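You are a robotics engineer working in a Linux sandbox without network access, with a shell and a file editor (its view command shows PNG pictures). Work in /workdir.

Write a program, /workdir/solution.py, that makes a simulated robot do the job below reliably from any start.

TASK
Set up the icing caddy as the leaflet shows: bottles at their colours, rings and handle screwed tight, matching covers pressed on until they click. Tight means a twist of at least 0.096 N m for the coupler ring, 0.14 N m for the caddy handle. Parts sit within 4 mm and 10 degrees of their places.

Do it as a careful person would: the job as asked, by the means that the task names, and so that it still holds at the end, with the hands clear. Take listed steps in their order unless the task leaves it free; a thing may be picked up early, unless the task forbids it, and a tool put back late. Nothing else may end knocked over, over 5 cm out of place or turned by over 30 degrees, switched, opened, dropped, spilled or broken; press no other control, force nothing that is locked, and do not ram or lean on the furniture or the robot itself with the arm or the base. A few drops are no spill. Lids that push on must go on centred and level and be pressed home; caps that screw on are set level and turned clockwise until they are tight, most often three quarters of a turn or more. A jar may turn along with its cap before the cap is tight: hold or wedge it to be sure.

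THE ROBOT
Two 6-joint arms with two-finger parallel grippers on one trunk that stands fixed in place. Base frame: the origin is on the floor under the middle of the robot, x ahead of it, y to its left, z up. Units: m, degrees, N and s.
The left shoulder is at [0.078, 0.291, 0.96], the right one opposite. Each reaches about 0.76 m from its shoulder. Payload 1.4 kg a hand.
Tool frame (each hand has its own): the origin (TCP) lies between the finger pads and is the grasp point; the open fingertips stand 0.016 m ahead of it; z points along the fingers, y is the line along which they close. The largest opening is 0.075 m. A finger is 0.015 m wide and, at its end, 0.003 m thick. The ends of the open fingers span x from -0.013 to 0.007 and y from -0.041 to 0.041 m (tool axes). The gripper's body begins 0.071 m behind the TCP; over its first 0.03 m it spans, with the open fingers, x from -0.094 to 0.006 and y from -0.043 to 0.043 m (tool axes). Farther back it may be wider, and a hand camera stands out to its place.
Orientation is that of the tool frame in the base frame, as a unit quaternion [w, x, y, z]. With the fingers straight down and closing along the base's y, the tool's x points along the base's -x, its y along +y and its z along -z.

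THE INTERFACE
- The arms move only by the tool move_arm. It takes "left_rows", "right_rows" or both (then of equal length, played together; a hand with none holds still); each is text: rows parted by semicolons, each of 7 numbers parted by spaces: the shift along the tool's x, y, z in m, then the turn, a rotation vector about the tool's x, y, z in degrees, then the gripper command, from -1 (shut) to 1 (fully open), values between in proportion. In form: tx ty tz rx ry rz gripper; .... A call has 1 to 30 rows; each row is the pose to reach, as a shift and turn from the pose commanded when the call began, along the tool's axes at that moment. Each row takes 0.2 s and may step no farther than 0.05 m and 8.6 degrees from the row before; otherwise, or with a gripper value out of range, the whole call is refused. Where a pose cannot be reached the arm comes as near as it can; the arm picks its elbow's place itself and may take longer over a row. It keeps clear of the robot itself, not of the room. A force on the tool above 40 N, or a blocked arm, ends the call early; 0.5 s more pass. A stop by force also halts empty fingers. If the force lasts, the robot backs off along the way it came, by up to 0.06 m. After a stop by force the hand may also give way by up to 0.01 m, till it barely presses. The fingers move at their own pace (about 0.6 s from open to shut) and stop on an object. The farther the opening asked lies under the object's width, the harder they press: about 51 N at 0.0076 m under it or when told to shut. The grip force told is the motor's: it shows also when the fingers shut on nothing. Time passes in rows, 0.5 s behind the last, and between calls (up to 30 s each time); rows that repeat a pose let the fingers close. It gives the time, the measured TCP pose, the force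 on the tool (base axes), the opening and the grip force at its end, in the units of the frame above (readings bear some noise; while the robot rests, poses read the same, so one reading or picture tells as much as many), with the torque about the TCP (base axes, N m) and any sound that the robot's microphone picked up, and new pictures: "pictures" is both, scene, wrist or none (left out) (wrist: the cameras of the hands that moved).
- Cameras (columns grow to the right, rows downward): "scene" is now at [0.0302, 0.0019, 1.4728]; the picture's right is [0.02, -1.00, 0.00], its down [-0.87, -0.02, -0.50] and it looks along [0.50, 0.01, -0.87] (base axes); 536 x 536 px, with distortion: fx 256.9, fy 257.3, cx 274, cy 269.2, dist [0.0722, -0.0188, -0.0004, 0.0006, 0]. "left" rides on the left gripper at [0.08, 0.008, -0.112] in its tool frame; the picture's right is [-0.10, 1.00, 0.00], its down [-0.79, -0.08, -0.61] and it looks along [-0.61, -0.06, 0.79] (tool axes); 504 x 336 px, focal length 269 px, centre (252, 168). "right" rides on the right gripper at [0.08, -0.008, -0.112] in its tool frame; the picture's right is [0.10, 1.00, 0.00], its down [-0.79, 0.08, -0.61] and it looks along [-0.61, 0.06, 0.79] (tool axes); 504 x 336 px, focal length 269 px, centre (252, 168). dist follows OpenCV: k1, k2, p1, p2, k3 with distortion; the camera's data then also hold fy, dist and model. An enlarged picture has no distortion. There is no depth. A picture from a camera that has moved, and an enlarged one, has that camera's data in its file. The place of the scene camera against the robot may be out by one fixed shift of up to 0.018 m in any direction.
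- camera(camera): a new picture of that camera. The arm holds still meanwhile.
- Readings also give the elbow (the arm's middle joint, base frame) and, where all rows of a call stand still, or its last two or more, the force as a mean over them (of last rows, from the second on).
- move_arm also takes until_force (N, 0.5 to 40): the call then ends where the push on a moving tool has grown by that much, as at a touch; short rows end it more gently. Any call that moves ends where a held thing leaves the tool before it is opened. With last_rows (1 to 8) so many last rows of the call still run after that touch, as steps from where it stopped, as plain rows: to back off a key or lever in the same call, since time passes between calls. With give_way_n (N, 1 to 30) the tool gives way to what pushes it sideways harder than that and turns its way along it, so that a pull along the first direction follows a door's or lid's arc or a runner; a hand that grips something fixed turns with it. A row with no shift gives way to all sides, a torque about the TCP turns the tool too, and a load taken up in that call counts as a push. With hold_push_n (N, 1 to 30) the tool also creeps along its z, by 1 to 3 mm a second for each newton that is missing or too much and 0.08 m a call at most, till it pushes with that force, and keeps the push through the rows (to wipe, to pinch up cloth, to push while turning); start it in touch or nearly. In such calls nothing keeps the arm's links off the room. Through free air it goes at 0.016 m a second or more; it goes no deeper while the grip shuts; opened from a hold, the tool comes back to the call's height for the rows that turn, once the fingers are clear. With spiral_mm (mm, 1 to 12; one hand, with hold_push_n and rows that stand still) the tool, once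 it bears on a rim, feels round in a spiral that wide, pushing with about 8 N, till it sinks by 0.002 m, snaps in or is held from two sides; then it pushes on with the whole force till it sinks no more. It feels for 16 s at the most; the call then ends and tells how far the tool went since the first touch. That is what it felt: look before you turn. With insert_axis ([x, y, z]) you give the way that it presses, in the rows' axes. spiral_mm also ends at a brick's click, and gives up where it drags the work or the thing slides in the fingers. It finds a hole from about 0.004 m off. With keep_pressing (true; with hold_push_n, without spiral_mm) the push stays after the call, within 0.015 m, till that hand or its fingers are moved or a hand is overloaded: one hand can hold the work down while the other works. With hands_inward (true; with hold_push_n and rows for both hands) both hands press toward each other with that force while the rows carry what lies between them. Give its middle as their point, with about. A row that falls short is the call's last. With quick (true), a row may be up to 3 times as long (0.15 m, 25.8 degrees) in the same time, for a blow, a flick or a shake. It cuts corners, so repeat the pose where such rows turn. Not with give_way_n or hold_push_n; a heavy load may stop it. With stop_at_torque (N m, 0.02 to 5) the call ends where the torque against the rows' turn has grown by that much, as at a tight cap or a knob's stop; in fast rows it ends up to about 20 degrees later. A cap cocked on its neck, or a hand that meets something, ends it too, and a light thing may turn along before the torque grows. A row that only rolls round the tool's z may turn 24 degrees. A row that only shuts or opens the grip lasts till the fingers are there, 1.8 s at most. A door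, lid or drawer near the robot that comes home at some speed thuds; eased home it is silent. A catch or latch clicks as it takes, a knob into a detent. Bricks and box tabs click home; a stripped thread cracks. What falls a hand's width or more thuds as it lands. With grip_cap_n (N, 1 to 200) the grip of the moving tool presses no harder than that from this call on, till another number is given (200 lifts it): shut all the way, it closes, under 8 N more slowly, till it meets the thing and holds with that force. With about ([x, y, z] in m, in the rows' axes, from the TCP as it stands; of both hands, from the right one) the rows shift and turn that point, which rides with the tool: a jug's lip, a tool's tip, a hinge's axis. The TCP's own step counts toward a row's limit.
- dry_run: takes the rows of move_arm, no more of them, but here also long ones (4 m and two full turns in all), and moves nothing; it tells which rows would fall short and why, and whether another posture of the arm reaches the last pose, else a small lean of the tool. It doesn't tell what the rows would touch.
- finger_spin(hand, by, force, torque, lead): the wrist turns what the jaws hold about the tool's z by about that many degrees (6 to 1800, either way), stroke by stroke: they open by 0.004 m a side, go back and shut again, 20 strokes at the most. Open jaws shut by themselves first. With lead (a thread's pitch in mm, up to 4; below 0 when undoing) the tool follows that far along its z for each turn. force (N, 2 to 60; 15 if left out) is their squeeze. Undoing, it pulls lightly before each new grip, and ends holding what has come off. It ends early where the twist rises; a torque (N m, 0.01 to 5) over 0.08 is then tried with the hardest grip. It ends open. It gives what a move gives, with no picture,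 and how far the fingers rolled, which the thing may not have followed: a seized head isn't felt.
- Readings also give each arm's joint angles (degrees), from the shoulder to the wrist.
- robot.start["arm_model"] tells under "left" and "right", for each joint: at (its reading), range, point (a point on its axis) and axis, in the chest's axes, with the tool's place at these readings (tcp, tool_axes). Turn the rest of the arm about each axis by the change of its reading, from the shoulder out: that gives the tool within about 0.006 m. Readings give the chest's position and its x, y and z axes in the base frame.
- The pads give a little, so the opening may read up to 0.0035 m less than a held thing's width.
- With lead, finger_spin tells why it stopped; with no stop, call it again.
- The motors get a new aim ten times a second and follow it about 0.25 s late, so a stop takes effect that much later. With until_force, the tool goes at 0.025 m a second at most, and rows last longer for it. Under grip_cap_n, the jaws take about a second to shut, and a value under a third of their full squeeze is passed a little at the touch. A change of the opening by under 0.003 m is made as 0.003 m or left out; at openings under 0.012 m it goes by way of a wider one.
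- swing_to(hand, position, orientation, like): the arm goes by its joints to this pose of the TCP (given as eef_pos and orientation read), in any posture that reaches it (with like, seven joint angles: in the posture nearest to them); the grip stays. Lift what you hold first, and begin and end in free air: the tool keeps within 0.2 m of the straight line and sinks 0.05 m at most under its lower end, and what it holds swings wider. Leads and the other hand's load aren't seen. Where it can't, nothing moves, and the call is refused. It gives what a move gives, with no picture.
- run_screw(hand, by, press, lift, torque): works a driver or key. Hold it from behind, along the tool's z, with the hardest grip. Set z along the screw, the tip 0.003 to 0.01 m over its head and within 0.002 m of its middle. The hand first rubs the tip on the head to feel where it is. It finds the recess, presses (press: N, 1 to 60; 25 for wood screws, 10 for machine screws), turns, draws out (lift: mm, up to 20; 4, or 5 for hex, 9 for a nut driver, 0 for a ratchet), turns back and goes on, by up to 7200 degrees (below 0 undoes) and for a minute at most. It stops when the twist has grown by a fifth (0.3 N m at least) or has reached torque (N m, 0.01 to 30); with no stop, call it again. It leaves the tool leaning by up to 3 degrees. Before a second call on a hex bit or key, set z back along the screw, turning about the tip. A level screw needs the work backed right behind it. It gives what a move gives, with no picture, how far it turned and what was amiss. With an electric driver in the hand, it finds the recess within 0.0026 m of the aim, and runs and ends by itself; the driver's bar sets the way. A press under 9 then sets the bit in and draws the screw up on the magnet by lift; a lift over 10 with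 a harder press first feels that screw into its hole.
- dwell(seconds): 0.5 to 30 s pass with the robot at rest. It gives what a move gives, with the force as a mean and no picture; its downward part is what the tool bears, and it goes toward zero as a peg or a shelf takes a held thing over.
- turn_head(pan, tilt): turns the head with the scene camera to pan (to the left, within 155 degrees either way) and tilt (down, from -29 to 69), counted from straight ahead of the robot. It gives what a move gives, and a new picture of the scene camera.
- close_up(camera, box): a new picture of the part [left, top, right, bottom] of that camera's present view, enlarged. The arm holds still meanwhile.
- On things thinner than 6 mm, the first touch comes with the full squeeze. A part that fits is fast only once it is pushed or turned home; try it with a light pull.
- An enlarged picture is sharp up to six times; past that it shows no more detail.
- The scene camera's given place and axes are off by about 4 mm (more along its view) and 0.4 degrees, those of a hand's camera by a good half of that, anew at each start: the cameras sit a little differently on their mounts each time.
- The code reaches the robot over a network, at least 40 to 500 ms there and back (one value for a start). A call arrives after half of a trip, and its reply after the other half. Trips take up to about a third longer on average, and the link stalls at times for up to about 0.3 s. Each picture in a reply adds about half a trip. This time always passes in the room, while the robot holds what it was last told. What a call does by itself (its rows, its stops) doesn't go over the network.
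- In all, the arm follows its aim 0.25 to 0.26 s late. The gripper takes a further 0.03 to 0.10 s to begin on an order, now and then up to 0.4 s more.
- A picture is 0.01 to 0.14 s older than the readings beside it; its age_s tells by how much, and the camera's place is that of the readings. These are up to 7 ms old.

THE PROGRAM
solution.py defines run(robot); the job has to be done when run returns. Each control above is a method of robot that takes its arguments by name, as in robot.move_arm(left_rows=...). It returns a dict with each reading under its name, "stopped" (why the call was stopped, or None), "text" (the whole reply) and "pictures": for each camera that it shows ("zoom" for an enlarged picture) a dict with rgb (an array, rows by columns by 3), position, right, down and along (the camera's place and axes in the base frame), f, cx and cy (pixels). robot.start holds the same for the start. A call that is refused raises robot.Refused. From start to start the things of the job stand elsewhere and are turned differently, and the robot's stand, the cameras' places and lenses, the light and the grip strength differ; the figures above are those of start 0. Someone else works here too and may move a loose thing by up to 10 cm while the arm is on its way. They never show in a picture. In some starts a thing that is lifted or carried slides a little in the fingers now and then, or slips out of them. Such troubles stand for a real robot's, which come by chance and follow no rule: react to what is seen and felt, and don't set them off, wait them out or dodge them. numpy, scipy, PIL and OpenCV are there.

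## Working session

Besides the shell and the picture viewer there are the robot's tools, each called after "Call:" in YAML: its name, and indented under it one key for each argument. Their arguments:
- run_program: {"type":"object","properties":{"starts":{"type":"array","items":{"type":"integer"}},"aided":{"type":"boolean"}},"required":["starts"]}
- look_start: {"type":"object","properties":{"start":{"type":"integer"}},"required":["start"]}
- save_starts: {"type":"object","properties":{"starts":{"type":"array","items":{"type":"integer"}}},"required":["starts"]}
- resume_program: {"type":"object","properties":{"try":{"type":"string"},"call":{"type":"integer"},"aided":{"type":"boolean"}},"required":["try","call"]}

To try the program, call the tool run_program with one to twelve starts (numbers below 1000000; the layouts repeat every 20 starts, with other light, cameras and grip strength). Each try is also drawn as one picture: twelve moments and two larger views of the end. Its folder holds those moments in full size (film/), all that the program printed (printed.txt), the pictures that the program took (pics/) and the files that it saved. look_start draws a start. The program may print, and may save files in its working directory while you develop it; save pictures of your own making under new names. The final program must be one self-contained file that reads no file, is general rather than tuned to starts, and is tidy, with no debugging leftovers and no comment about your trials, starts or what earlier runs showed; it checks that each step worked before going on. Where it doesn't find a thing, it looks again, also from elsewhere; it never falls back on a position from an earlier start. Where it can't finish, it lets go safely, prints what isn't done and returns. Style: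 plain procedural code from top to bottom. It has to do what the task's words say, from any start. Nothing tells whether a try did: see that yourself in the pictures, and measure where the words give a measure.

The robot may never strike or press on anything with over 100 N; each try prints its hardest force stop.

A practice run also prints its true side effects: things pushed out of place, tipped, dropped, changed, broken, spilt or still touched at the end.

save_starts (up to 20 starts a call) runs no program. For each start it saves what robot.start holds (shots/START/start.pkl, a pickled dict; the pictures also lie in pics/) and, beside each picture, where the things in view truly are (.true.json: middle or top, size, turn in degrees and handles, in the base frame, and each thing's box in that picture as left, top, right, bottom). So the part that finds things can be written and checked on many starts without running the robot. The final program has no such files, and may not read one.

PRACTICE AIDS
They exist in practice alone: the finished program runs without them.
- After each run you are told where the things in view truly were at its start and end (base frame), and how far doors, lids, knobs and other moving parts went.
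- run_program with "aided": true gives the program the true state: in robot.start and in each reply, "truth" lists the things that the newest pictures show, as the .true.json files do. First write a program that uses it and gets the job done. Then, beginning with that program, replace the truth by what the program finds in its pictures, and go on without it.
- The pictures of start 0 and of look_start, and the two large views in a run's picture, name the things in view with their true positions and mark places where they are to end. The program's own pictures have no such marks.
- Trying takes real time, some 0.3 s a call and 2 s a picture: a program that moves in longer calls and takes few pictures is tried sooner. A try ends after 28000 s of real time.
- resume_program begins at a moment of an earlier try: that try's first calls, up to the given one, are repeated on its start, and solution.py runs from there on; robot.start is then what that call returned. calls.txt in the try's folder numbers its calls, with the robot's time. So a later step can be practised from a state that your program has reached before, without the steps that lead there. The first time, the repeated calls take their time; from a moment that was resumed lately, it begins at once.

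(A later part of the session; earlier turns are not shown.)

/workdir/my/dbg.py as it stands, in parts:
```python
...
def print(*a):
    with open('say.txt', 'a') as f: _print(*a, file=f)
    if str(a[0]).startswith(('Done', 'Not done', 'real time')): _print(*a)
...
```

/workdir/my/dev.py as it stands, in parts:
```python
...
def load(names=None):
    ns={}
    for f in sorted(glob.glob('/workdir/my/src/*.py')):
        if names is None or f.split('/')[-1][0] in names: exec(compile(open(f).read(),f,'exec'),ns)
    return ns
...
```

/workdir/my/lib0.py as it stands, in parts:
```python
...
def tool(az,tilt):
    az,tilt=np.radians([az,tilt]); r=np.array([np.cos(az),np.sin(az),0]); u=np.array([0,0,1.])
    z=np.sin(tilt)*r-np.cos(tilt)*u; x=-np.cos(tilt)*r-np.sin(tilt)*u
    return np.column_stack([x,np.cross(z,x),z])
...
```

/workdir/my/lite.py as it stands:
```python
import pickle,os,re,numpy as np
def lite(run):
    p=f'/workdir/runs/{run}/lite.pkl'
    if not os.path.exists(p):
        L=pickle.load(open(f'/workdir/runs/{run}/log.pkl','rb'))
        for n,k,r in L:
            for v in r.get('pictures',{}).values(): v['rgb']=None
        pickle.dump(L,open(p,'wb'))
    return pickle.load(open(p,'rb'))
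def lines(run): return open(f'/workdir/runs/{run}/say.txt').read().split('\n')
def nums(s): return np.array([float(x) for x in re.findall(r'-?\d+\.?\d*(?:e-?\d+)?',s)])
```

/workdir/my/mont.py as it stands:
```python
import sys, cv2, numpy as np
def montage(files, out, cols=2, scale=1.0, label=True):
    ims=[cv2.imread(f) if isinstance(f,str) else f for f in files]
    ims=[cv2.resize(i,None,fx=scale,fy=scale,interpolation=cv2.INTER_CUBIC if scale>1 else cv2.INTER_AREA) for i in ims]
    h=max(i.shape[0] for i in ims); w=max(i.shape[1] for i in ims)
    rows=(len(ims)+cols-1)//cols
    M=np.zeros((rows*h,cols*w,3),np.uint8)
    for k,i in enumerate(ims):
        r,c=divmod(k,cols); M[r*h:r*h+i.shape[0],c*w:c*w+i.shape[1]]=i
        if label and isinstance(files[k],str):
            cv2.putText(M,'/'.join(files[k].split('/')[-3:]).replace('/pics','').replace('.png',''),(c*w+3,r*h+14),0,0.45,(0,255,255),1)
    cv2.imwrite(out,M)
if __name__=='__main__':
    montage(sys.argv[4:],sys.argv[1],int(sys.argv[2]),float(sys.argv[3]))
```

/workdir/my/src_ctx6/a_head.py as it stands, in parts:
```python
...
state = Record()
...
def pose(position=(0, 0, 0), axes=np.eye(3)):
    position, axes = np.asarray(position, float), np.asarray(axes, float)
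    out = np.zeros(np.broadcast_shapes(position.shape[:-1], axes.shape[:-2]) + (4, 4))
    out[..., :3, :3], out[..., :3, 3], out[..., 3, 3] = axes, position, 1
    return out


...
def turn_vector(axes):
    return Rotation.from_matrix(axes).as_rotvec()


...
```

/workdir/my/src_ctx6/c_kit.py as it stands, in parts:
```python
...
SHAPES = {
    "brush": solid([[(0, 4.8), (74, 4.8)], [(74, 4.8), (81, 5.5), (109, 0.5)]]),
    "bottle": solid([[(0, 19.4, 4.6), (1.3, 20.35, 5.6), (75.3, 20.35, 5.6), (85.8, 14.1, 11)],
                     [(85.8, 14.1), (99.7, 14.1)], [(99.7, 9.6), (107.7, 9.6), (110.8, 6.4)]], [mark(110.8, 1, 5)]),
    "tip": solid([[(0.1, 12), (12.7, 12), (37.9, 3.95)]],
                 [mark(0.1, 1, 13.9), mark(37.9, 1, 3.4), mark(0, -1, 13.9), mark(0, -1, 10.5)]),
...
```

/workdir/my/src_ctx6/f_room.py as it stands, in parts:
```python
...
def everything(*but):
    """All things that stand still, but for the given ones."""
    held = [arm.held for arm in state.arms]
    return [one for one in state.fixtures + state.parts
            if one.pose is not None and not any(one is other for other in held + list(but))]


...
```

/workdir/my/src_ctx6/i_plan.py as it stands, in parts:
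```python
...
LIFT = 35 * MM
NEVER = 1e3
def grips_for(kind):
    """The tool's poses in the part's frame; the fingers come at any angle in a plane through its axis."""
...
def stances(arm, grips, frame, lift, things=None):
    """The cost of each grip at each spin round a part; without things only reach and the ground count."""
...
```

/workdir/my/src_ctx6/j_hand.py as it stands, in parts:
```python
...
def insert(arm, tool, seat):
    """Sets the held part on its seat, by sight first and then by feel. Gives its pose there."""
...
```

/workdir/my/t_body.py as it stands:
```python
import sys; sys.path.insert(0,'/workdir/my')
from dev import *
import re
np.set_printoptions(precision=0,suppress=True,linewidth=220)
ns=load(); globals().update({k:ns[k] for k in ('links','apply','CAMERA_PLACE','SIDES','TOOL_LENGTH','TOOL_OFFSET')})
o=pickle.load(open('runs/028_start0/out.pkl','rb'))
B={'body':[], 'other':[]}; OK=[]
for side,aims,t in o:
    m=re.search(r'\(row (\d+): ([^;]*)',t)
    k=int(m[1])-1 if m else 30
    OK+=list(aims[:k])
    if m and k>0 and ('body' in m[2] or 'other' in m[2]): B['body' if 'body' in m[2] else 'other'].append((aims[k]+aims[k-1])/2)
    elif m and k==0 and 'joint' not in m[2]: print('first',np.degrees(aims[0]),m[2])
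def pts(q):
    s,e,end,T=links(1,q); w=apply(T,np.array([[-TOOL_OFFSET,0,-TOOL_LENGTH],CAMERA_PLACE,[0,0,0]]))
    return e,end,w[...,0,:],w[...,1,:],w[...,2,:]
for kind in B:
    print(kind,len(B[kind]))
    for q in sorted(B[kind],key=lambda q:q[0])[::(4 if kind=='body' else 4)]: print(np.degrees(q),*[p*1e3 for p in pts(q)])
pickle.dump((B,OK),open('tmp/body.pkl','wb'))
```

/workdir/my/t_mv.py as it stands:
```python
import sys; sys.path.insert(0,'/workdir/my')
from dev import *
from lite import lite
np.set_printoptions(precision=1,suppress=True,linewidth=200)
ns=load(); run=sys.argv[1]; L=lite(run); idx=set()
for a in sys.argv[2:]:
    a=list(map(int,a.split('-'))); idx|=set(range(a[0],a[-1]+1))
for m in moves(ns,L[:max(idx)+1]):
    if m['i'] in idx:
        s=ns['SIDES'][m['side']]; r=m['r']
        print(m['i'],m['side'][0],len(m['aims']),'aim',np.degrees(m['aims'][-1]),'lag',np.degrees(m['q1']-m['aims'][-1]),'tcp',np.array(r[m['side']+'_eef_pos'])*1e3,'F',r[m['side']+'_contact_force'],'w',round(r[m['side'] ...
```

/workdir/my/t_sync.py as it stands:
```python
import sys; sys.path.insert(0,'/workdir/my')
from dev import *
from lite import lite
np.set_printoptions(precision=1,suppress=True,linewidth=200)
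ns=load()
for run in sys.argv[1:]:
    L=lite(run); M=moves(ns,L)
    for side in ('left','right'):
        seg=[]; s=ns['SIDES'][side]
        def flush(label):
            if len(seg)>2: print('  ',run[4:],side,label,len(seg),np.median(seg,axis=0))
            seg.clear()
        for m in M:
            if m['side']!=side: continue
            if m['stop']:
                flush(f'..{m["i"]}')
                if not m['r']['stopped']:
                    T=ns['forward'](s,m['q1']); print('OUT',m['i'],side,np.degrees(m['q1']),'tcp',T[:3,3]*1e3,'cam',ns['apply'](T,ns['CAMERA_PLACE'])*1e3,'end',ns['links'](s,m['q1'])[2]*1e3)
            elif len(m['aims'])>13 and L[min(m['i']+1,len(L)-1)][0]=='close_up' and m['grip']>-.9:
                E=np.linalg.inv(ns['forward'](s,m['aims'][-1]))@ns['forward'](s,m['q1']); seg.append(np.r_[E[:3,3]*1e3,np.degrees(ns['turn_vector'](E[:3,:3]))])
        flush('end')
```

```bash
cd /workdir && python3 my/t_sync.py 027_start6 027_start14 027_start12 027_start18 027_start9 027_start0 027_start3 027_start2 027_start7 027_start8 027_start10 2>&1 | grep OUT | cut -c1-200
```

```text
OUT 585 left [ 56.   28.7 114.8  26.3 128.4  49.7] tcp [320.8  50.8 803.4] cam [181.3  33.5 846.7] end [ 250.5   17.5 1030.1]
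OUT 203 right [ 70.2  38.5  94.7  16.1  88.8 -88.8] tcp [276.1 181.8 834.8] cam [337.5  94.  935.5] end [ 196.6   80.3 1042.6]
OUT 572 right [ 52.   22.3 120.9 -17.2 128.1  49.9] tcp [415.9  32.4 888.3] cam [270.3  49.4 876. ] end [ 253.9  -51.6 1043.9]
OUT 574 right [ 56.4  27.5 124.7  -6.  113.   48.3] tcp [320.2  29.6 789.8] cam [180.1   8.9 829.5] end [ 230.9  -42.2 1005.4]
OUT 596 right [ 51.4  21.  121.8  -6.7 133.1  44.7] tcp [404.3 -14.5 869.6] cam [258.7   4.5 861.5] end [ 253.6  -57.3 1047.5]
OUT 609 right [  65.1   37.7   93.9   39.5  124.4 -106.3] tcp [364.6  50.  867.9] cam [ 364.6   51.2 1015. ] end [ 230.4   66.9 1051.1]
OUT 611 right [  70.5   41.6   96.3   39.5  102.3 -106.2] tcp [274.8  76.5 789.3] cam [331.7  74.9 924.9] end [ 194.9   80.8 1016. ]
```

```bash
cd /workdir && python3 - <<'E'
import sys; sys.path.insert(0,'my')
from lite import *
for run in ('027_start6','027_start14','027_start12','027_start18','027_start9','027_start0'):
    L=lite(run)
    for i,(n,k,r) in enumerate(L):
        for key in r:
            if 'out of reach' in key: print(run,i,key,'|',r[key])
E
sed -n '/^\[19[0-9]\]/,/^\[21[0-9]\]/p' runs/027_start6/say.txt | cut -c1-200 | head -20; python3 my/t_mv.py 027_start6 200-204 568-576
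```

```text
027_start6 203 right hand out of reach, approached as far as the arm can | row 2 (row 2: the arm would meet the robot's body; short by 0.014 m and 2.0 degrees)
027_start6 572 right hand out of reach, approached as far as the arm can | row 8 (row 8: the arm would meet the robot's body; short by 0.007 m and 0.0 degrees)
027_start6 574 right hand out of reach, approached as far as the arm can | row 1 (row 1: the arm would meet the robot's body; short by 0.024 m and 6.0 degrees)
027_start6 585 left hand out of reach, approached as far as the arm can | row 5 (row 5: the arm would meet the robot's body; short by 0.006 m and 1.0 degrees)
027_start6 596 right hand out of reach, approached as far as the arm can | row 8 (row 8: the arm would meet the robot's body; short by 0.007 m and 0.0 degrees)
027_start6 609 right hand out of reach, approached as far as the arm can | row 3 (row 3: the arm would meet the robot's body; short by 0.01 m and 3.0 degrees)
027_start6 611 right hand out of reach, approached as far as the arm can | row 1 (row 1: the arm would meet the robot's body; short by 0.032 m and 8.0 degrees)
[193]   caddy 0.78 354 [-0.  0. -0.] 0.01
[199] PLAN blue bottle right 90 16.2 2 [ 73.  49.  88.  10.  88. -93.] [-29.  26. 120.  33.  90.  31.]
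  [203] STOP None ['right hand out of reach, approached as far as the arm can']
Setback: the right arm was stopped on its way.
=== CHECKPOINT 203 bottle blue t 534
[209]   caddy 0.78 354 [-0.   -0.01 -0.  ] -0.0
[215] PLAN blue bottle left -120 17.0 2 [ 23.  45. 105.  61.  98.  16.] [  6.  26. 138.  11.  60.  97.]
200 r 1 aim [-19.7 -15.2  75.   71.   89.7  -0.8] lag [-0.1  0.4  0.  -0.3 -0.   0.2] tcp [ 331.1 -396.8 1198.7] F [0.1, 0.9, 0.0] w 44 
201 r 17 aim [ 23.3  11.2  84.9  44.1  89.3 -43. ] lag [-0.2 -0.6 -0.3  0.7 -0.2  0.4] tcp [ 482.8 -149.  1051.5] F [0.8, 1.1, 1.5] w 44 
202 r 17 aim [ 66.1  36.7  94.2  18.1  89.  -85.1] lag [-0.3 -0.7 -0.5  0.5 -0.3  0.6] tcp [311.5 163.5 856.7] F [-0.7, -2.1, 0.6] w 44 
203 r 16 aim [ 73.8  40.5  95.3  13.8  88.9 -92.6] lag [-3.6 -1.9 -0.6  2.3 -0.2  3.8] tcp [276.1 181.8 834.8] F [1.0, -0.6, 0.3] w 44 STOP
204 l 1 aim [-20.6 -16.   75.3  70.9  88.3  -1.4] lag [ 0.1  0.2 -0.2  0.7  0.2 -0.1] tcp [ 324.   395.2 1200.5] F [0.5, -0.5, -1.1] w 70 
570 r 1 aim [-19.7 -15.3  75.1  71.   90.   -0.7] lag [ 1.6  0.4  0.9 -1.8  1.3  0.3] tcp [ 337.1 -394.7 1196.4] F [0.6, 0.7, 2.2] w 44 
571 r 17 aim [ 32.2  13.2 108.4  19.5 105.9  33.4] lag [-0.4  0.3 -0.2 -0.6 -0.6 -1.3] tcp [449.6 -83.6 928.8] F [0.9, -0.4, 0.4] w 44 
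572 r 21 aim [ 56.8  26.1 123.5  -4.4 112.5  49.8] lag [ -4.8  -3.7  -2.6 -12.8  15.6   0.1] tcp [415.9  32.4 888.3] F [7.8, -7.1, 13.3] w 44 STOP
573 r 1 aim [ 52.   22.3 120.9 -17.2 128.1  49.9] lag [  4.4   5.1   3.8  10.9 -13.8  -2. ] tcp [324.2  27.5 791.4] F [-0.8, 0.8, -1.5] w 58 
574 r 20 aim [ 5.6 -1.5 91.  45.4 97.7 15.3] lag [ 50.9  29.   33.6 -51.4  15.2  33. ] tcp [320.2  29.6 789.8] F [0.0, 0.8, -0.4] w 58 STOP
575 r 1 aim [ 56.4  27.5 124.7  -6.  113.   48.3] lag [-0.   0.  -0.  -0.  -0.2 -0. ] tcp [320.1  29.8 789.7] F [0.5, 0.4, -0.3] w 71 
576 r 17 aim [ 5.6 -1.5 91.  45.5 97.2 15.4] lag [-0.1  1.7 -0.2 -0.2 -0.3  0.3] tcp [ 461.5 -269.6 1076.4] F [-1.9, 1.1, -2.1] w 71 
```

```bash
cd /workdir && cat >> my/t_body.py <<'E'
print('-----')
extra=np.radians([[73.8,40.5,95.3,13.8,88.9,-92.6],[70.2,38.5,94.7,16.1,88.8,-88.8],[70.5,41.6,96.3,39.5,102.3,-106.2],[56.4,27.5,124.7,-6,113,48.3],[56,28.7,114.8,26.3,128.4,49.7]])
Ball=np.array(B['body']+B['other']); OK=np.array(OK)
def rule(q,X,Y):
    e,end,w,cam,tcp=pts(q); P=np.stack([end,w,cam,tcp],1)
    return np.maximum(P[...,0]-X,P[...,1]-Y).min(1)
def work(q):
    e,end,w,cam,tcp=pts(q); return (tcp[:,0]>0.24)&(q[:,2]<np.radians(140))
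for X in (.18,.2,.21,.22,.23):
  for Y in (.15,.2,.25):
    r=rule(Ball,X,Y); w=work(Ball); ok=rule(OK,X,Y)[work(OK)]
    print(X,Y,'missed',(r>0).sum(),'in work',(r[w]>0).sum(),'of',w.sum(),'excluded ok',(ok<0).sum(),'of',len(ok),rule(extra,X,Y)*1e3)
r=rule(Ball,.21,.2)
for q in Ball[r>0]: print(np.degrees(q),*[p*1e3 for p in pts(q)])
E
python3 my/t_body.py | sed -n '/-----/,$p'
```

```text
-----
0.18 0.15 missed 25 in work 7 of 30 excluded ok 697 of 5782 [-7. 17. 15.  0.  2.]
0.18 0.2 missed 24 in work 7 of 30 excluded ok 772 of 5782 [-7. 17. 15.  0.  2.]
0.18 0.25 missed 24 in work 7 of 30 excluded ok 874 of 5782 [-7. 17. 15.  0.  2.]
0.2 0.15 missed 18 in work 2 of 30 excluded ok 987 of 5782 [-27.  -3.  -5. -20. -18.]
0.2 0.2 missed 17 in work 2 of 30 excluded ok 1098 of 5782 [-27.  -3.  -5. -20. -18.]
0.2 0.25 missed 17 in work 2 of 30 excluded ok 1233 of 5782 [-27.  -3.  -5. -20. -18.]
0.21 0.15 missed 13 in work 2 of 30 excluded ok 1138 of 5782 [-37. -13. -15. -30. -28.]
0.21 0.2 missed 10 in work 2 of 30 excluded ok 1281 of 5782 [-37. -13. -15. -30. -28.]
0.21 0.25 missed 9 in work 2 of 30 excluded ok 1427 of 5782 [-37. -13. -15. -30. -28.]
0.22 0.15 missed 7 in work 1 of 30 excluded ok 1294 of 5782 [-47. -23. -25. -40. -38.]
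0.22 0.2 missed 5 in work 1 of 30 excluded ok 1465 of 5782 [-47. -23. -25. -40. -38.]
0.22 0.25 missed 3 in work 1 of 30 excluded ok 1630 of 5782 [-47. -23. -25. -40. -38.]
0.23 0.15 missed 6 in work 1 of 30 excluded ok 1453 of 5782 [-57. -33. -35. -50. -48.]
0.23 0.2 missed 4 in work 1 of 30 excluded ok 1655 of 5782 [-57. -33. -35. -50. -48.]
0.23 0.25 missed 2 in work 1 of 30 excluded ok 1847 of 5782 [-57. -33. -35. -50. -48.]
[ 48.  32. 120.  71. 107. -32.] [ 168.  182. 1184.] [281.  59. 995.] [247.  96. 942.] [239. 220. 999.] [210. 241. 856.]
[ 56.  27. 125.  10.  63. -49.] [ 137.  184. 1196.] [ 231.   42. 1009.] [244.  22. 939.] [270. 103. 831.] [220. -24. 775.]
[ 12.  28. 135.  73. 130. -39.] [ 202.  271. 1193.] [328. 245. 976.] [268. 258. 934.] [ 244.  356. 1026.] [185. 404. 901.]
[ 48.  27. 128.  68. 124. -34.] [ 154.  197. 1195.] [261.  80. 999.] [228. 117. 945.] [ 237.  232. 1018.] [236. 275. 877.]
[ 60.  43.  99.  11.  37. -68.] [ 161.  128. 1154.] [262. -43. 999.] [280. -73. 933.] [317. -66. 801.] [ 210. -168.  807.]
[ 63.  31. 120.  -2.  84. -45.] [ 133.  161. 1186.] [ 212.    9. 1000.] [229. -25. 937.] [282.  59. 843.] [269. -71. 776.]
[ 29.  19. 125.  65.  79. -63.] [ 150.  249. 1210.] [ 320.  153. 1050.] [289. 170. 984.] [268. 302. 953.] [208. 225. 843.]
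[  63.   43.  105.    1.   57. -107.] [ 153.  122. 1152.] [236. -38. 976.] [253. -72. 912.] [ 363. -112.  840.] [ 249. -180.  778.]
[ 66.  34. 108.   6.  77. -17.] [ 129.  149. 1180.] [ 212.  -33. 1027.] [229. -70. 965.] [220.   9. 853.] [ 227. -129.  803.]
[ 36.  24. 122.  40.  35. -55.] [ 165.  225. 1201.] [ 316.  117. 1030.] [309. 122. 957.] [253. 192. 853.] [210.  52. 835.]
```

```bash
cd /workdir && cut -c1-220 runs/027_start3/say.txt | tail -n +1 | head -70; ls runs/027_start3/film runs/027_start3/pics | head -30
```

```text
[7]   caddy 0.76 460 [-0.07  0.01 -0.  ] 0.02
[13] search red bottle 0.72 (array([0.42, 0.14, 0.77]), np.float64(0.0))
[13] search yellow bottle 0.62 (array([0.67, 0.26, 0.78]), np.float64(89.0))
[13] search green bottle 0.71 (array([0.62, 0.09, 0.78]), np.float64(65.0))
[13] search blue bottle 0.7 (array([0.42, 0.22, 0.77]), np.float64(0.0))
[13] search red cover 0.72 (array([ 0.57, -0.24,  0.78]), np.float64(88.0))
[13] search yellow cover 0.77 (array([ 0.68, -0.08,  0.77]), np.float64(90.0))
[13] search green cover 0.77 (array([ 0.56, -0.32,  0.77]), np.float64(0.0))
[13] search blue cover 0.78 (array([ 0.6 , -0.2 ,  0.78]), np.float64(89.0))
[13] search handle 0.64 (array([0.42, 0.29, 0.77]), np.float64(0.0))
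[13] search brush 0.51 (array([0.54, 0.3 , 0.77]), np.float64(0.0))
[13] search tip 0.58 (array([ 0.34, -0.25,  0.76]), np.float64(0.0))
[13] search tip 0.57 (array([ 0.32, -0.19,  0.76]), np.float64(0.0))
[13] search tip 0.39 (array([ 0.49, -0.32,  0.78]), np.float64(107.0))
[13] search tip 0.53 (array([ 0.41, -0.14,  0.77]), np.float64(0.0))
[13] search ring 0.62 (array([ 0.46, -0.26,  0.77]), np.float64(0.0))
[13] search ring 0.62 (array([ 0.5 , -0.2 ,  0.77]), np.float64(0.0))
[13] search ring 0.61 (array([ 0.49, -0.14,  0.77]), np.float64(0.0))
[13] search ring 0.55 (array([ 0.49, -0.32,  0.77]), np.float64(0.0))
=== CHECKPOINT 74 brush None t 224
[75]   caddy 0.76 460 [ 0.01 -0.09 -0.  ] -0.0
[80] check tip 0.26 0.42
[87] search tip 0.52 (array([ 0.39, -0.27,  0.77]), np.float64(0.0))
[87] PLAN brush left 30 3.1 1 [ -2.  41.  85.  26.  74. -28.] [41. 36. 93. 20. 88. -4.]
[90]   part brush 0.69 100 [-11.29  -6.54  -0.28] [ 0.22 -0.16 -0.  ]
[93]   reach 2 [ 0.05  0.29 -1.25] 0.32
[94]   width 8.9 9.6
[98]   held 0.77 74 1 [ 1.66 -0.26 -0.98] [-0.42  1.29  0.25]
[98]   seat 0.72 350 [ 0.87 -0.89  0.55]
[100]   reach 1 [-0.44  0.36 -0.12] 0.37
[101]   held 0.75 80 1 [ 0.24  0.01 -0.37] [ 0.02 -0.17 -0.01]
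[101]   seat 0.72 349 [ 0.5  -1.12  0.98]
[102]   reach 0 [ 0.06  0.48 -0.4 ] 0.35
[103]   lower 18.5 0 [-0.36  0.68 18.77]
[104]   lower 0.0 1.5 [-0.03  0.5   0.65]
[107]   seat 0.71 389 [ 1.3  -0.57  0.48]
[107]   sits left 0.66 95 [-0.03  0.49 -0.08] 0.3
[107]    TRUTH [([0.407, -0.02, 0.828], -105.0, 0)] believed [406. -12. 831.]
=== CHECKPOINT 107 bottle yellow t 292
[110]   caddy 0.76 455 [-0.02  0.09 -0.  ] -0.0
Setback: no grip reaches the yellow bottle.
=== CHECKPOINT 116 bottle yellow t 298
[117]   caddy 0.77 455 [-0.    0.01 -0.  ] -0.0
Setback: no grip reaches the yellow bottle.
=== CHECKPOINT 123 bottle yellow t 298
[124]   caddy 0.77 455 [-0.01  0.   -0.  ] 0.0
Setback: no grip reaches the yellow bottle.
=== CHECKPOINT 130 bottle yellow t 298
[131]   caddy 0.77 455 [ 0.  0. -0.] -0.0
Setback: no grip reaches the yellow bottle.
=== CHECKPOINT 137 bottle yellow t 298
[138]   caddy 0.77 455 [-0. -0. -0.] 0.0
Setback: no grip reaches the yellow bottle.
=== CHECKPOINT 144 bottle yellow t 298
[145]   caddy 0.77 455 [-0.  0. -0.] -0.0
Setback: no grip reaches the yellow bottle.
=== CHECKPOINT 151 bottle yellow t 298
[152]   caddy 0.76 455 [ 0.01 -0.   -0.  ] -0.0
Setback: no grip reaches the yellow bottle.
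=== CHECKPOINT 158 bottle yellow t 298
[159]   caddy 0.77 455 [-0. -0. -0.] 0.0
Setback: no grip reaches the yellow bottle.
=== CHECKPOINT 165 bottle yellow t 298
[166]   caddy 0.77 455 [ 0.  0. -0.] -0.0
Setback: no grip reaches the yellow bottle.
=== CHECKPOINT 172 bottle yellow t 298
[173]   caddy 0.77 455 [-0. -0. -0.] -0.0
Setback: no grip reaches the yellow bottle.
=== CHECKPOINT 179 bottle yellow t 298
[180]   caddy 0.76 455 [ 0.01 -0.   -0.  ] -0.0
runs/027_start3/film:
00_0s.png
01_14s.png
02_60s.png
03_78s.png
04_100s.png
05_127s.png
06_143s.png
07_178s.png
08_214s.png
09_256s.png
10_286s.png
11_325s.png

runs/027_start3/pics:
000_left.json
000_left.png
000_right.json
000_right.png
000_scene.json
000_scene.png
004_scene.json
004_scene.png
005_zoom.json
005_zoom.png
006_zoom.json
006_zoom.png
007_zoom.json
007_zoom.png
008_zoom.json
```

View /workdir/runs/027_start3/film.png

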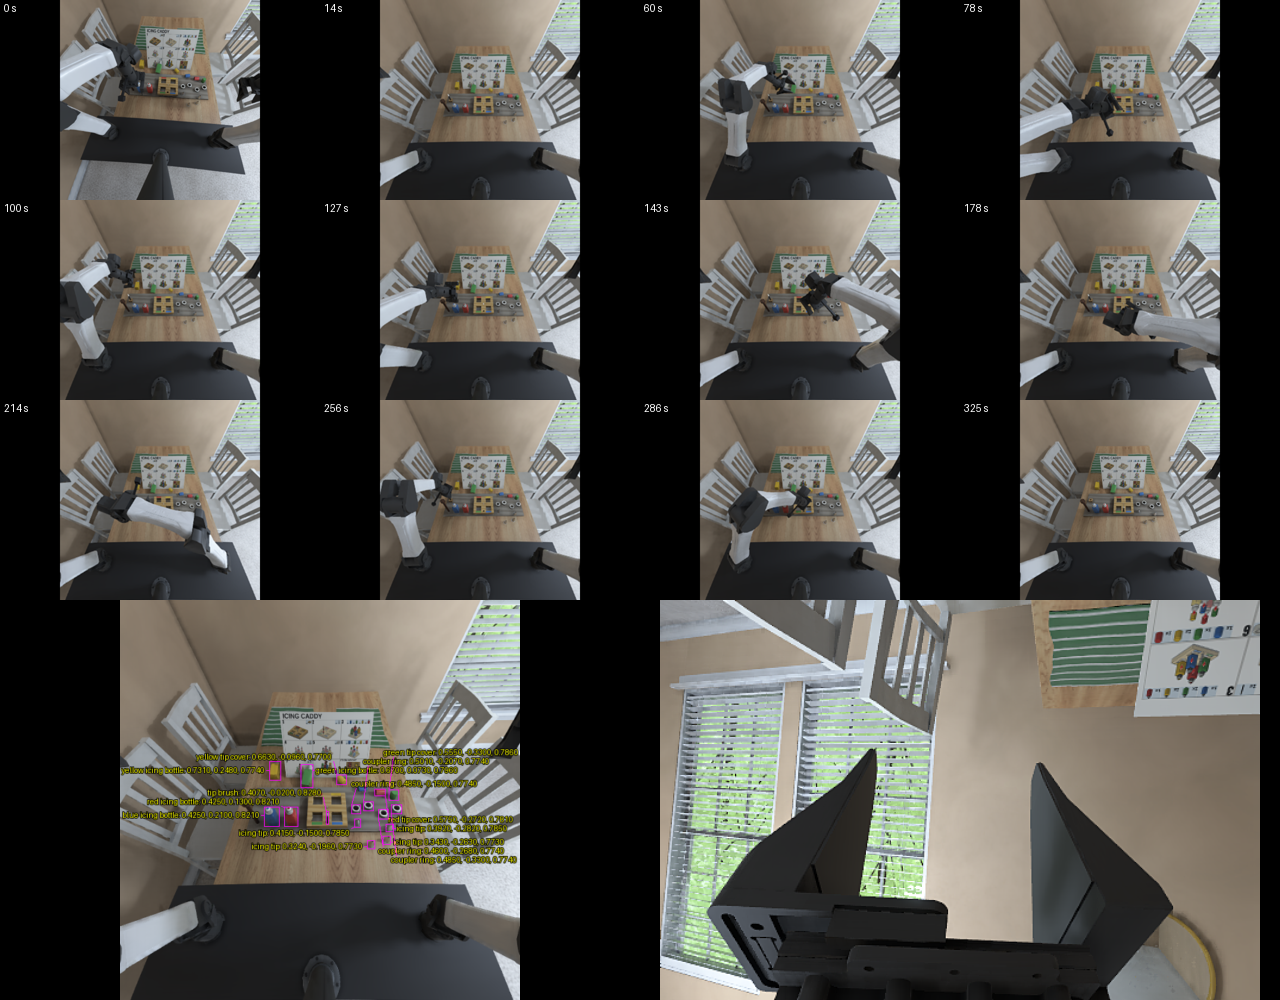

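```bash
cd /workdir && cat my/dev.py; cat > my/t_plan.py <<'E'
import sys; sys.path.insert(0,'/workdir/my')
from dev import *
np.set_printoptions(precision=1,suppress=True,linewidth=200)
ns=load(); globals().update({k:v for k,v in ns.items() if not k.startswith('__')})
def restore(run,n):
    state.__dict__.update(pickle.load(open(f'/workdir/runs/{run}/ck/{n}.pkl','rb')))
    for p in state.parts: p.shape=SHAPES[p.kind]
if __name__=='__main__':
    restore(sys.argv[1],sys.argv[2]); kind,colour=sys.argv[3:5]
    part=[p for p in state.parts if p.kind==kind and p.colour==colour][0]
    print(part.pose[:3,3]*1e3,part.pose[:3,2],'leaflet',state.leaflet.pose[:3,3]*1e3,np.degrees(turn_vector(state.leaflet.pose[:3,:3])))
    grips=grips_for(kind)
    for arm in state.arms:
        for label,things in (('free',None),('all',everything(part)),('no leaflet',everything(part,state.leaflet))):
            c,t=stances(arm,grips,part.pose,LIFT,things)
            print(arm.side,label,[(round(g.tool[2,3]*1e3),round(np.degrees(np.arctan2(g.tool[0,2],-g.tool[2,2]))),round(x,1)) for g,x in zip(grips,c.min(1)) if x<NEVER])
E
python3 my/t_plan.py 027_start3 116 bottle yellow; python3 my/mont.py tmp/m.png 2 1.0 runs/027_start3/pics/013_zoom.png runs/027_start3/pics/012_zoom.png
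```

```text
import sys,glob,pickle,json,time
sys.path.insert(0,'/workdir/my')
from mont import montage
def load(names=None):
    ns={}
    for f in sorted(glob.glob('/workdir/my/src/*.py')):
        if names is None or f.split('/')[-1][0] in names: exec(compile(open(f).read(),f,'exec'),ns)
    return ns
import numpy as np, cv2
np.set_printoptions(precision=4,suppress=True,linewidth=180)
def camT(c):
    R=np.column_stack([c['right'],c['down'],c['along']]); u,_,v=np.linalg.svd(R); M=np.eye(4); M[:3,:3]=u@v; M[:3,3]=c['position']; return M
def canvas(pic,k=1,gamma=1): return cv2.resize((np.clip(pic.rgb,0,1)**gamma*255).astype(np.uint8)[...,::-1],None,fx=k,fy=k,interpolation=cv2.INTER_CUBIC)
def dots(im,uv,k=1,col=(255,0,255)):
    for u,v in uv*k:
        if 1<=u<im.shape[1]-1 and 1<=v<im.shape[0]-1: im[int(v-.5):int(v-.5)+2,int(u-.5):int(u-.5)+2]=col
    return im
def crop(im,uv,size):
    c=((uv.min(0)+uv.max(0))/2).astype(int); h=int(max(np.ptp(uv,axis=0).max()*.6,10))
    p=cv2.copyMakeBorder(im,h,h,h,h,cv2.BORDER_CONSTANT); return cv2.resize(p[c[1]:c[1]+2*h,c[0]:c[0]+2*h],(size,size),interpolation=cv2.INTER_AREA)
def readpic(path):
    d=json.load(open(path.replace('.png','.json'))); d={k:(np.array(v) if isinstance(v,list) else v) for k,v in d.items()}
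    d['rgb']=cv2.imread(path)[...,::-1].copy(); return d
def getlog(run):
    L=pickle.load(open(f'/workdir/runs/{run}/log.pkl','rb'))
    for n,k,r in L:
        for v in r.get('pictures',{}).values(): v['rgb']=cv2.imdecode(v['rgb'],1)
    return L
class Replay:
    class Refused(Exception): pass
    def __init__(s,L): s.L=L; s.start=L[0][2]; s.log=[L[0]]; s.last=s.start; s.waited=0; s.truth=None
    def __getattr__(s,name):
        def call(**k):
            i=len(s.log)
            if i>=len(s.L): raise SystemExit('log ends')
            if s.L[i][0]!=name: raise SystemExit(f'call {i}: log has {s.L[i][0]}, program asks {name}')
            s.log.append(s.L[i]); r=s.L[i][2]
            if 'refused' in r: raise s.Refused(r['refused'])
            if 't' in r: s.last=r
            if r.get('truth') is not None: s.truth=r['truth']
            return r
        return call
RUNS=['011_start18']+[f'012_start{s}' for s in (0,1,2,3,6,8,10,11,12,14,15,16)]
def truths(L):
    seen={}
    for n,k,r in L:
        for t in r.get('truth') or []: seen[(t['name'],tuple(t['centre']))]=t
    return list(seen.values())
def setup(ns,run):
    """state as after find_caddy, plus the survey pictures"""
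    L=getlog(run); st=ns['state']; st.__dict__.clear()
    st.arms=[]; st.parts=[]; st.fixtures=[]; st.heard=0; st.white={}
    i=[n for n,k,r in L].index('turn_head'); st.robot=Replay([L[0]]+L[i:]); ns['find_caddy']()
    pics=[ns['make_picture'](r['pictures']['zoom'],st.head_error@ns['camera_pose'](r['pictures']['zoom']),'scene',[]) for n,k,r in L[i+1:i+10]]
    return L,pics
def to_world(ns,L):
    ts=truths(L); cy=min(t['centre'][1] for t in ts if 'ring' in t['name'] and abs(t['centre'][0]-.485)<.002)+.31
    return ns['state'].caddy.pose@np.linalg.inv(ns['pose']((0.475,cy,0.796)))
def moves(ns,L):
    """per move_arm call: index, side, motors before, aims of all rows, motors after, reply, kwargs"""
    g=dict(ns); g['read_tool']=lambda r,s: g['forward'](g['SIDES'][s],g['read_motors'](r,s)); aim={s:g['read_tool'](L[0][2],s) for s in g['SIDES']}; q={s:g['solve'](g['SIDES'][s],aim[s])[0] for s in aim}; out=[]
    for i,(n,k,r) in enumerate(L):
        if 'refused' in r: continue
        if n=='move_arm':
            s='left' if 'left_rows' in k else 'right'; rows=np.array([x.split() for x in k[s+'_rows'].split(';')],float)
            T=aim[s]@g['pose'](rows[:,:3],g['turn'](rows[:,3:6]*np.pi/180)); a=g['solve'](g['SIDES'][s],T)[0]; a0=g['solve'](g['SIDES'][s],aim[s])[0]
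            now=g['read_tool'](r,s); q1=g['solve'](g['SIDES'][s],now)[0]
            stop=bool(r['stopped']) or any('out of reach' in x for x in r)
            out.append(dict(i=i,side=s,q0=q[s],a0=a0,aims=a,q1=q1,r=r,k=k,stop=stop,grip=rows[-1,6])); aim[s]=now if stop else T[-1]; q[s]=q1
        if n=='swing_to':
            s=k['hand']; w,x,y,z=k['orientation']; aim[s]=g['pose'](k['position'],g['Rotation'].from_quat([x,y,z,w]).as_matrix()); q[s]=g['solve'](g['SIDES'][s],g['read_tool'](r,s))[0]
    return out
class Plot:
    def __init__(s,xl,yl,title='',w=270,h=230,gx=None,gy=None):
        s.im=np.full((h,w,3),255,np.uint8); s.xl,s.yl=xl,yl
        for v in np.arange(np.ceil(xl[0]/gx)*gx,xl[1],gx) if gx else []: cv2.line(s.im,s.px(v,yl[0]),s.px(v,yl[1]),(120,)*3 if abs(v)<1e-9 else (220,)*3)
        for v in np.arange(np.ceil(yl[0]/gy)*gy,yl[1],gy) if gy else []: cv2.line(s.im,s.px(xl[0],v),s.px(xl[1],v),(120,)*3 if abs(v)<1e-9 else (220,)*3)
        cv2.putText(s.im,title,(3,12),0,.4,(0,0,0)); cv2.rectangle(s.im,(0,0),(w-1,h-1),(0,0,0))
    def px(s,x,y): return int((x-s.xl[0])/(s.xl[1]-s.xl[0])*s.im.shape[1]),int((s.yl[1]-y)/(s.yl[1]-s.yl[0])*s.im.shape[0])
    def dot(s,x,y,c=(255,0,0),r=2): cv2.circle(s.im,s.px(x,y),r,c,-1)
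[673.7 256.2 777.6] [1. 0. 0.] leaflet [690.7 -11.5 761.5] [-0.1 29.5  0.1]
left free [(46, 140, np.float64(0.6)), (32, 140, np.float64(0.3))]
left all []
left no leaflet []
right free []
right all []
right no leaflet []
```

View /workdir/tmp/m.png

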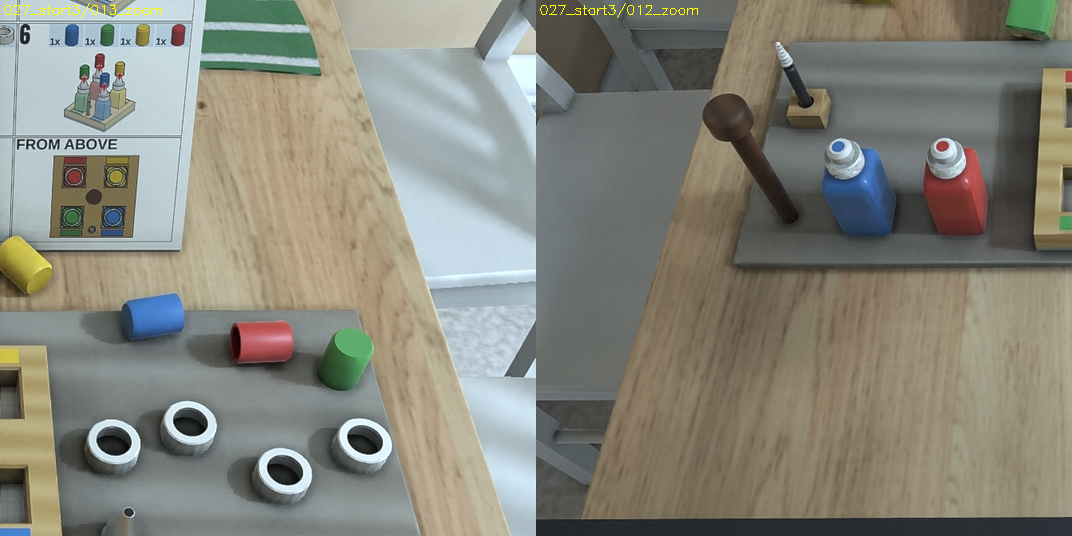

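```bash
cd /workdir && grep -nE "Setback|STOP|CHECKPOINT|PLAN" runs/027_start9/say.txt | cut -c1-150 | awk 'NR>12' | head -60
```

```text
155:Setback: the tip does not go on its seat.
156:=== CHECKPOINT 280 tip red t 749
163:[301] PLAN tip left 30 4.1 1 [52. 52. 75. 21. 86. -7.] [30. 42. 67. 39. 90.  0.]
207:Setback: the tip does not go on its seat.
208:=== CHECKPOINT 349 tip red t 937
215:[370] PLAN tip right 40 4.2 1 [ 14.  51.  83.   7.  80. -13.] [35. 41. 75. 23. 93.  3.]
246:=== CHECKPOINT 408 tip yellow t 1093
250:[422] PLAN tip right -110 13.1 2 [  8.  28. 117.  27.  90.   8.] [  0.  23. 131.  25.  91. -90.]
252:Setback: the tip is not where it was.
253:=== CHECKPOINT 425 tip yellow t 1119
256:[439] PLAN tip right 30 5.2 1 [  15.   17.  139.   31.   61. -107.] [26. 39. 73. 36. 88. -4.]
305:=== CHECKPOINT 490 tip green t 1278
308:[502] PLAN tip right 20 4.2 1 [ 39.  25. 125.   9.  88.  -6.] [39. 44. 63. 52. 88. -5.]
323:=== CHECKPOINT 521 tip blue t 1343
326:[535] PLAN tip left -60 10.4 1 [ 65.  48.  92.   8. 137.  52.] [  62.   46.   88.   24.  147. -114.]
328:Setback: the tip is not where it was.
329:=== CHECKPOINT 539 tip blue t 1371
344:[595] PLAN tip left 110 12.9 2 [  62.   52.   76.   51.   92. -103.] [ 36.  28. 120.  31.  88. -84.]
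346:Setback: the tip is not where it was.
347:=== CHECKPOINT 601 tip blue t 1564
362:[657] PLAN tip left -110 13.1 2 [ 29.  35. 107.  35.  89.  16.] [ 21.  28. 119.  31.  88.  81.]
364:Setback: the tip is not where it was.
365:=== CHECKPOINT 661 tip blue t 1753
380:[717] PLAN tip right 20 4.4 1 [  9.  19. 135.   5.  93.   8.] [31. 31. 83. 44. 90.  1.]
424:Setback: the tip does not go on its seat.
425:=== CHECKPOINT 768 tip blue t 2070
426:Setback: no place to put the tip down.
427:=== CHECKPOINT 770 tip blue t 2075
428:Setback: no place to put the tip down.
429:=== CHECKPOINT 770 tip blue t 2075
430:Setback: no place to put the tip down.
431:=== CHECKPOINT 770 tip blue t 2075
432:Setback: no place to put the tip down.
433:=== CHECKPOINT 770 tip blue t 2075
434:Setback: no place to put the tip down.
435:=== CHECKPOINT 770 tip blue t 2075
436:Setback: no place to put the tip down.
437:=== CHECKPOINT 770 tip blue t 2075
438:Setback: no place to put the tip down.
439:=== CHECKPOINT 770 tip blue t 2075
440:Setback: no place to put the tip down.
442:Setback: no place to put the tip down.
443:Setback: no place to put the tip down.
444:Setback: no place to put the tip down.
445:Setback: no place to put the tip down.
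```

```bash
cd /workdir && grep -E "Setback|STOP|CHECKPOINT|PLAN|click" runs/027_start14/say.txt | cut -c1-150 | tail -62
```

```text
=== CHECKPOINT 948 ring green t 2249
  [1021] STOP stopped in row 6 (right hand): the held thing left the tool; the commanded pose is now the measured one []
Setback: the right hand was stopped.
=== CHECKPOINT 1021 ring green t 2416
  [1032] STOP stopped in row 5 (right hand): the held thing left the tool; the commanded pose is now the measured one []
Setback: the right hand was stopped.
=== CHECKPOINT 1032 ring green t 2445
  [1048] STOP stopped in row 6 (right hand): the held thing left the tool; the commanded pose is now the measured one []
Setback: the right hand was stopped.
=== CHECKPOINT 1048 ring green t 2485
  [1059] STOP stopped in row 4 (right hand): the held thing left the tool; the commanded pose is now the measured one []
Setback: the right hand was stopped.
=== CHECKPOINT 1059 ring green t 2514
  [1076] STOP stopped in row 6 (right hand): the held thing left the tool; the commanded pose is now the measured one []
Setback: the right hand was stopped.
=== CHECKPOINT 1076 ring green t 2558
=== CHECKPOINT 1095 ring blue t 2605
[1108] PLAN ring right 20 4.3 1 [ -9.  35. 102.  23. 102.  34.] [27. 22. 96. 40. 89. -3.]
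=== CHECKPOINT 1128 ring blue t 2670
=== CHECKPOINT 1204 cover red t 2848
[1216] PLAN red cover right -50 13.4 1 [  4.  57.  76.   2. 102.  56.] [ 13.  44.  79.  40.  41. 110.]
Setback: the red cover lies badly in the fingers.
=== CHECKPOINT 1228 cover red t 2891
[1252] PLAN red cover left 70 8.1 1 [19. 43. 98. 54. 72. 84.] [ 38.  26. 115. -32.  97.   2.]
=== CHECKPOINT 1279 cover yellow t 3035
[1291] PLAN yellow cover right 50 7.0 1 [ 31.  63.  69.  29. 127. -95.] [ 24.  18. 111.   0.  97.   6.]
Setback: something is in the way of the right hand.
=== CHECKPOINT 1297 cover yellow t 3067
[1310] PLAN yellow cover right 50 8.5 1 [ 31.  63.  69.  29. 127. -95.] [ 24.  17. 111.   0.  95.   4.]
Setback: something is in the way of the right hand.
=== CHECKPOINT 1315 cover yellow t 3103
[1322] PLAN yellow cover right 40 12.2 1 [ 33.  77.  42.  57. 138. -94.] [24. 21. 98. 19. 94.  4.]
Setback: something is in the way of the right hand.
=== CHECKPOINT 1328 cover yellow t 3146
[1341] PLAN yellow cover right -30 12.8 1 [ 30.  69.  47.  52. 147.  78.] [ 8. 44. 66. 65. 60. 95.]
Setback: the yellow cover is not where it was.
=== CHECKPOINT 1345 cover yellow t 3177
[1367] PLAN yellow cover right 50 12.1 1 [ 32.  63.  68.  30. 129. -94.] [ 25.  17. 112.   1.  95.   4.]
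Setback: something is in the way of the right hand.
=== CHECKPOINT 1374 cover yellow t 3259
[1387] PLAN yellow cover right 50 13.6 1 [ 32.  63.  68.  30. 129. -94.] [ 25.  16. 112.   1.  95.   4.]
Setback: something is in the way of the right hand.
=== CHECKPOINT 1392 cover yellow t 3300
[1405] PLAN yellow cover right 50 15.1 1 [ 32.  63.  68.  30. 129. -94.] [ 25.  16. 112.   1.  95.   4.]
Setback: something is in the way of the right hand.
=== CHECKPOINT 1410 cover yellow t 3342
[1423] PLAN yellow cover right 50 16.6 1 [ 32.  63.  68.  30. 129. -94.] [ 25.  16. 112.   1.  95.   4.]
Setback: something is in the way of the right hand.
=== CHECKPOINT 1428 cover yellow t 3384
[1441] PLAN yellow cover right 50 18.1 1 [ 32.  63.  68.  30. 129. -94.] [ 25.  16. 112.   1.  95.   4.]
Setback: something is in the way of the right hand.
=== CHECKPOINT 1446 cover yellow t 3426
[1459] PLAN yellow cover right 50 19.6 1 [ 32.  63.  68.  30. 129. -94.] [ 25.  16. 112.   1.  95.   4.]
Setback: something is in the way of the right hand.
=== CHECKPOINT 1465 cover yellow t 3468
[1478] PLAN yellow cover right 50 21.1 1 [ 32.  63.  68.  30. 129. -94.] [ 25.  16. 112.   1.  95.   4.]
  [1481] STOP stopped in row 21 (right hand): the force on the tool passed its limit at 77 N (the readings are from after the stop); the commanded pos
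Setback: the right arm was stopped on its way.
=== CHECKPOINT 1481 cover yellow t 3501
[1493] PLAN yellow cover right 50 22.6 1 [ 32.  63.  68.  30. 129. -94.] [ 25.  16. 112.   1.  95.   4.]
  [1496] STOP stopped in row 19 (right hand): the force on the tool passed its limit at 52 N (the readings are from after the stop); the commanded pos
Setback: the right arm was stopped on its way.
```

```bash
cd /workdir && awk '/CHECKPOINT 1204/,/CHECKPOINT 1315/' runs/027_start14/say.txt | cut -c1-170; python3 my/t_mv.py 027_start14 1293-1297 1480-1481 1495-1496; ls runs/027_start14/dbg | grep -E "^1(29|31|47|48|49).*jpg"
```

```text
=== CHECKPOINT 1204 cover red t 2848
[1207]   caddy 0.8 300 [ 0.01 -0.03  0.  ] -0.01
[1209] check yellow cover 0.2 0.26
[1216] search yellow cover 0.21 (array([ 0.61, -0.15,  0.79]), np.float64(88.0))
[1216] PLAN red cover right -50 13.4 1 [  4.  57.  76.   2. 102.  56.] [ 13.  44.  79.  40.  41. 110.]
[1220]   part red cover 0.57 99 [-3.87  1.65  0.69] [ 0.26  0.26 -0.01]
[1223]   reach 2 [ 0.39 -2.05 -1.43] 0.39
[1224]   width 29.3 31.0
[1228]   held 0.54 80 7 [ 1.37 -0.12 -1.94] [ 0.01 -8.78 -0.03]
[1228]   seat 0.68 37 [0.14 0.47 1.02]
Setback: the red cover lies badly in the fingers.
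=== CHECKPOINT 1228 cover red t 2891
[1232]   held 0.51 80 7 [ 0.36 -0.08 -0.58] [ 0.12 -1.1   0.17]
[1235]   reach 2 [4.55 1.79 0.52] 1.64
[1236]   put [4.67 2.11 6.17]
[1243]   caddy 0.81 300 [-0.  0.  0.] -0.0
[1244] check red cover 0.32 0.65
[1245] check yellow cover 0.2 0.26
[1252] search red cover 0.7 (array([0.33, 0.08, 0.78]), np.float64(89.0))
[1252] search yellow cover 0.2 (array([ 0.61, -0.15,  0.79]), np.float64(88.0))
[1252] PLAN red cover left 70 8.1 1 [19. 43. 98. 54. 72. 84.] [ 38.  26. 115. -32.  97.   2.]
[1256]   part red cover 0.8 70 [-1.57 -1.83  0.37] [-0.59  0.29 -0.18]
[1258]   reach 1 [ 0.93  0.47 -0.42] 0.28
[1259]   width 29.9 31.0
[1264]   held 0.78 70 1 [ 1.02 -0.08 -0.58] [-0.06 -1.25  0.11]
[1264]   seat 0.64 40 [ 0.15  1.87 -0.65]
[1267]   reach 2 [-1.   -0.16  0.6 ] 0.35
[1268]   held 0.8 67 1 [ 0.26  0.09 -0.33] [-0.03 -0.32 -0.01]
[1268]   seat 0.65 51 [-0.36  0.47 -1.7 ]
[1269]   reach 0 [ 0.06  0.31 -1.13] 0.47
[1270]   lower 25.7 0 [ 0.3   1.   27.69]
[1271]   lower 0.0 1.5 [ 0.59  0.2  -1.82]
[1272]   lower 0.0 8 [-2.1   0.68 -5.6 ]
[1273]   lower 0.0 12 [-4.6   0.62 -8.86]
[1274]   lower 0.0 16 [ -4.88   1.87 -11.36]
  [1275] heard snap
[1275]   lower 0.0 20 [ -8.04   2.98 -15.98]
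[1276]   lower 0.0 1 [-0.74  2.43 -3.21]
[1279]   seat 0.54 84 [ 0.69 -0.03 -2.24]
[1279]   sits left 0.85 53 [ 2.14 -1.16 -1.81] 0.3
[1279]    TRUTH [([0.517, -0.028, 0.899], 66.0, 0)] believed [507. -21. 912.]
=== CHECKPOINT 1279 cover yellow t 3035
[1282]   caddy 0.8 300 [0.01 0.02 0.  ] 0.0
[1283] check yellow cover 0.2 0.26
[1291] search yellow cover 0.21 (array([ 0.61, -0.15,  0.79]), np.float64(88.0))
[1291] PLAN yellow cover right 50 7.0 1 [ 31.  63.  69.  29. 127. -95.] [ 24.  18. 111.   0.  97.   6.]
[1295]   part yellow cover 0.74 81 [-4.19  3.64 -6.2 ] [-0.77 -0.54 -0.34]
Setback: something is in the way of the right hand.
=== CHECKPOINT 1297 cover yellow t 3067
[1301]   caddy 0.61 460 [-4.89  3.91  0.  ] 3.22
[1302] check yellow cover 0.34 0.32
[1310] search yellow cover 0.36 (array([ 0.61, -0.15,  0.79]), np.float64(88.0))
[1310] PLAN yellow cover right 50 8.5 1 [ 31.  63.  69.  29. 127. -95.] [ 24.  17. 111.   0.  95.   4.]
[1314]   part yellow cover 0.67 51 [-3.11  3.91 -2.78] [-0.64 -0.43 -0.98]
Setback: something is in the way of the right hand.
=== CHECKPOINT 1315 cover yellow t 3103
1293 r 17 aim [  8.3  17.4  75.4  51.8 102.  -53.2] lag [-0.  -1.6  1.7 -0.8  0.1  0.6] tcp [ 518.2 -302.9 1060. ] F [2.1, -0.5, 1.4] w 50 
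1294 r 29 aim [ 34.5  57.3  72.2  32.7 127.2 -93.9] lag [-1.9 -6.7 -4.  -7.2  3.8  0.8] tcp [ 616.2 -113.   924.6] F [1.9, -3.3, 17.4] w 50 
1296 r 19 aim [ 31.9  58.8  68.7  32.7 127.4 -96.9] lag [-0.8 -2.9 -3.6 -3.5  1.4  0.6] tcp [ 620.7 -123.1  882.9] F [-1.4, -1.8, 8.8] w 50 
1297 r 14 aim [ 31.9  58.9  68.6  32.7 127.4 -96.9] lag [-0.8 -3.3 -2.5 -3.4  0.9  0.3] tcp [ 617.7 -124.2  879.7] F [3.4, -0.1, 10.4] w 50 
1480 r 17 aim [  8.7  17.9  75.3  51.9 102.7 -52.5] lag [-0.4 -1.3  1.6 -1.2 -0.2  0.2] tcp [ 521.4 -303.5 1056.3] F [-2.2, -0.8, -1.2] w 50 
1481 r 29 aim [ 35.2  58.9  70.2  33.8 129.1 -92.6] lag [-1.3 -4.2 -4.8 -5.5  6.3 -0.7] tcp [ 610.6 -109.9  906.6] F [1.6, 0.2, 3.0] w 50 STOP
1495 r 17 aim [  9.5  19.9  72.7  53.6 103.2 -52.7] lag [ 0.1  0.1 -0.9  1.5 -0.7 -0.1] tcp [ 524.8 -293.  1054.2] F [-2.9, -0.6, -1.4] w 50 
1496 r 29 aim [ 35.2  58.9  70.2  33.8 129.1 -92.6] lag [-0.9 -7.7 -5.2 -3.   7.   0. ] tcp [ 606.9 -109.5  939.2] F [-0.4, -1.6, 2.7] w 50 STOP
1295_part.jpg
1314_part.jpg
```

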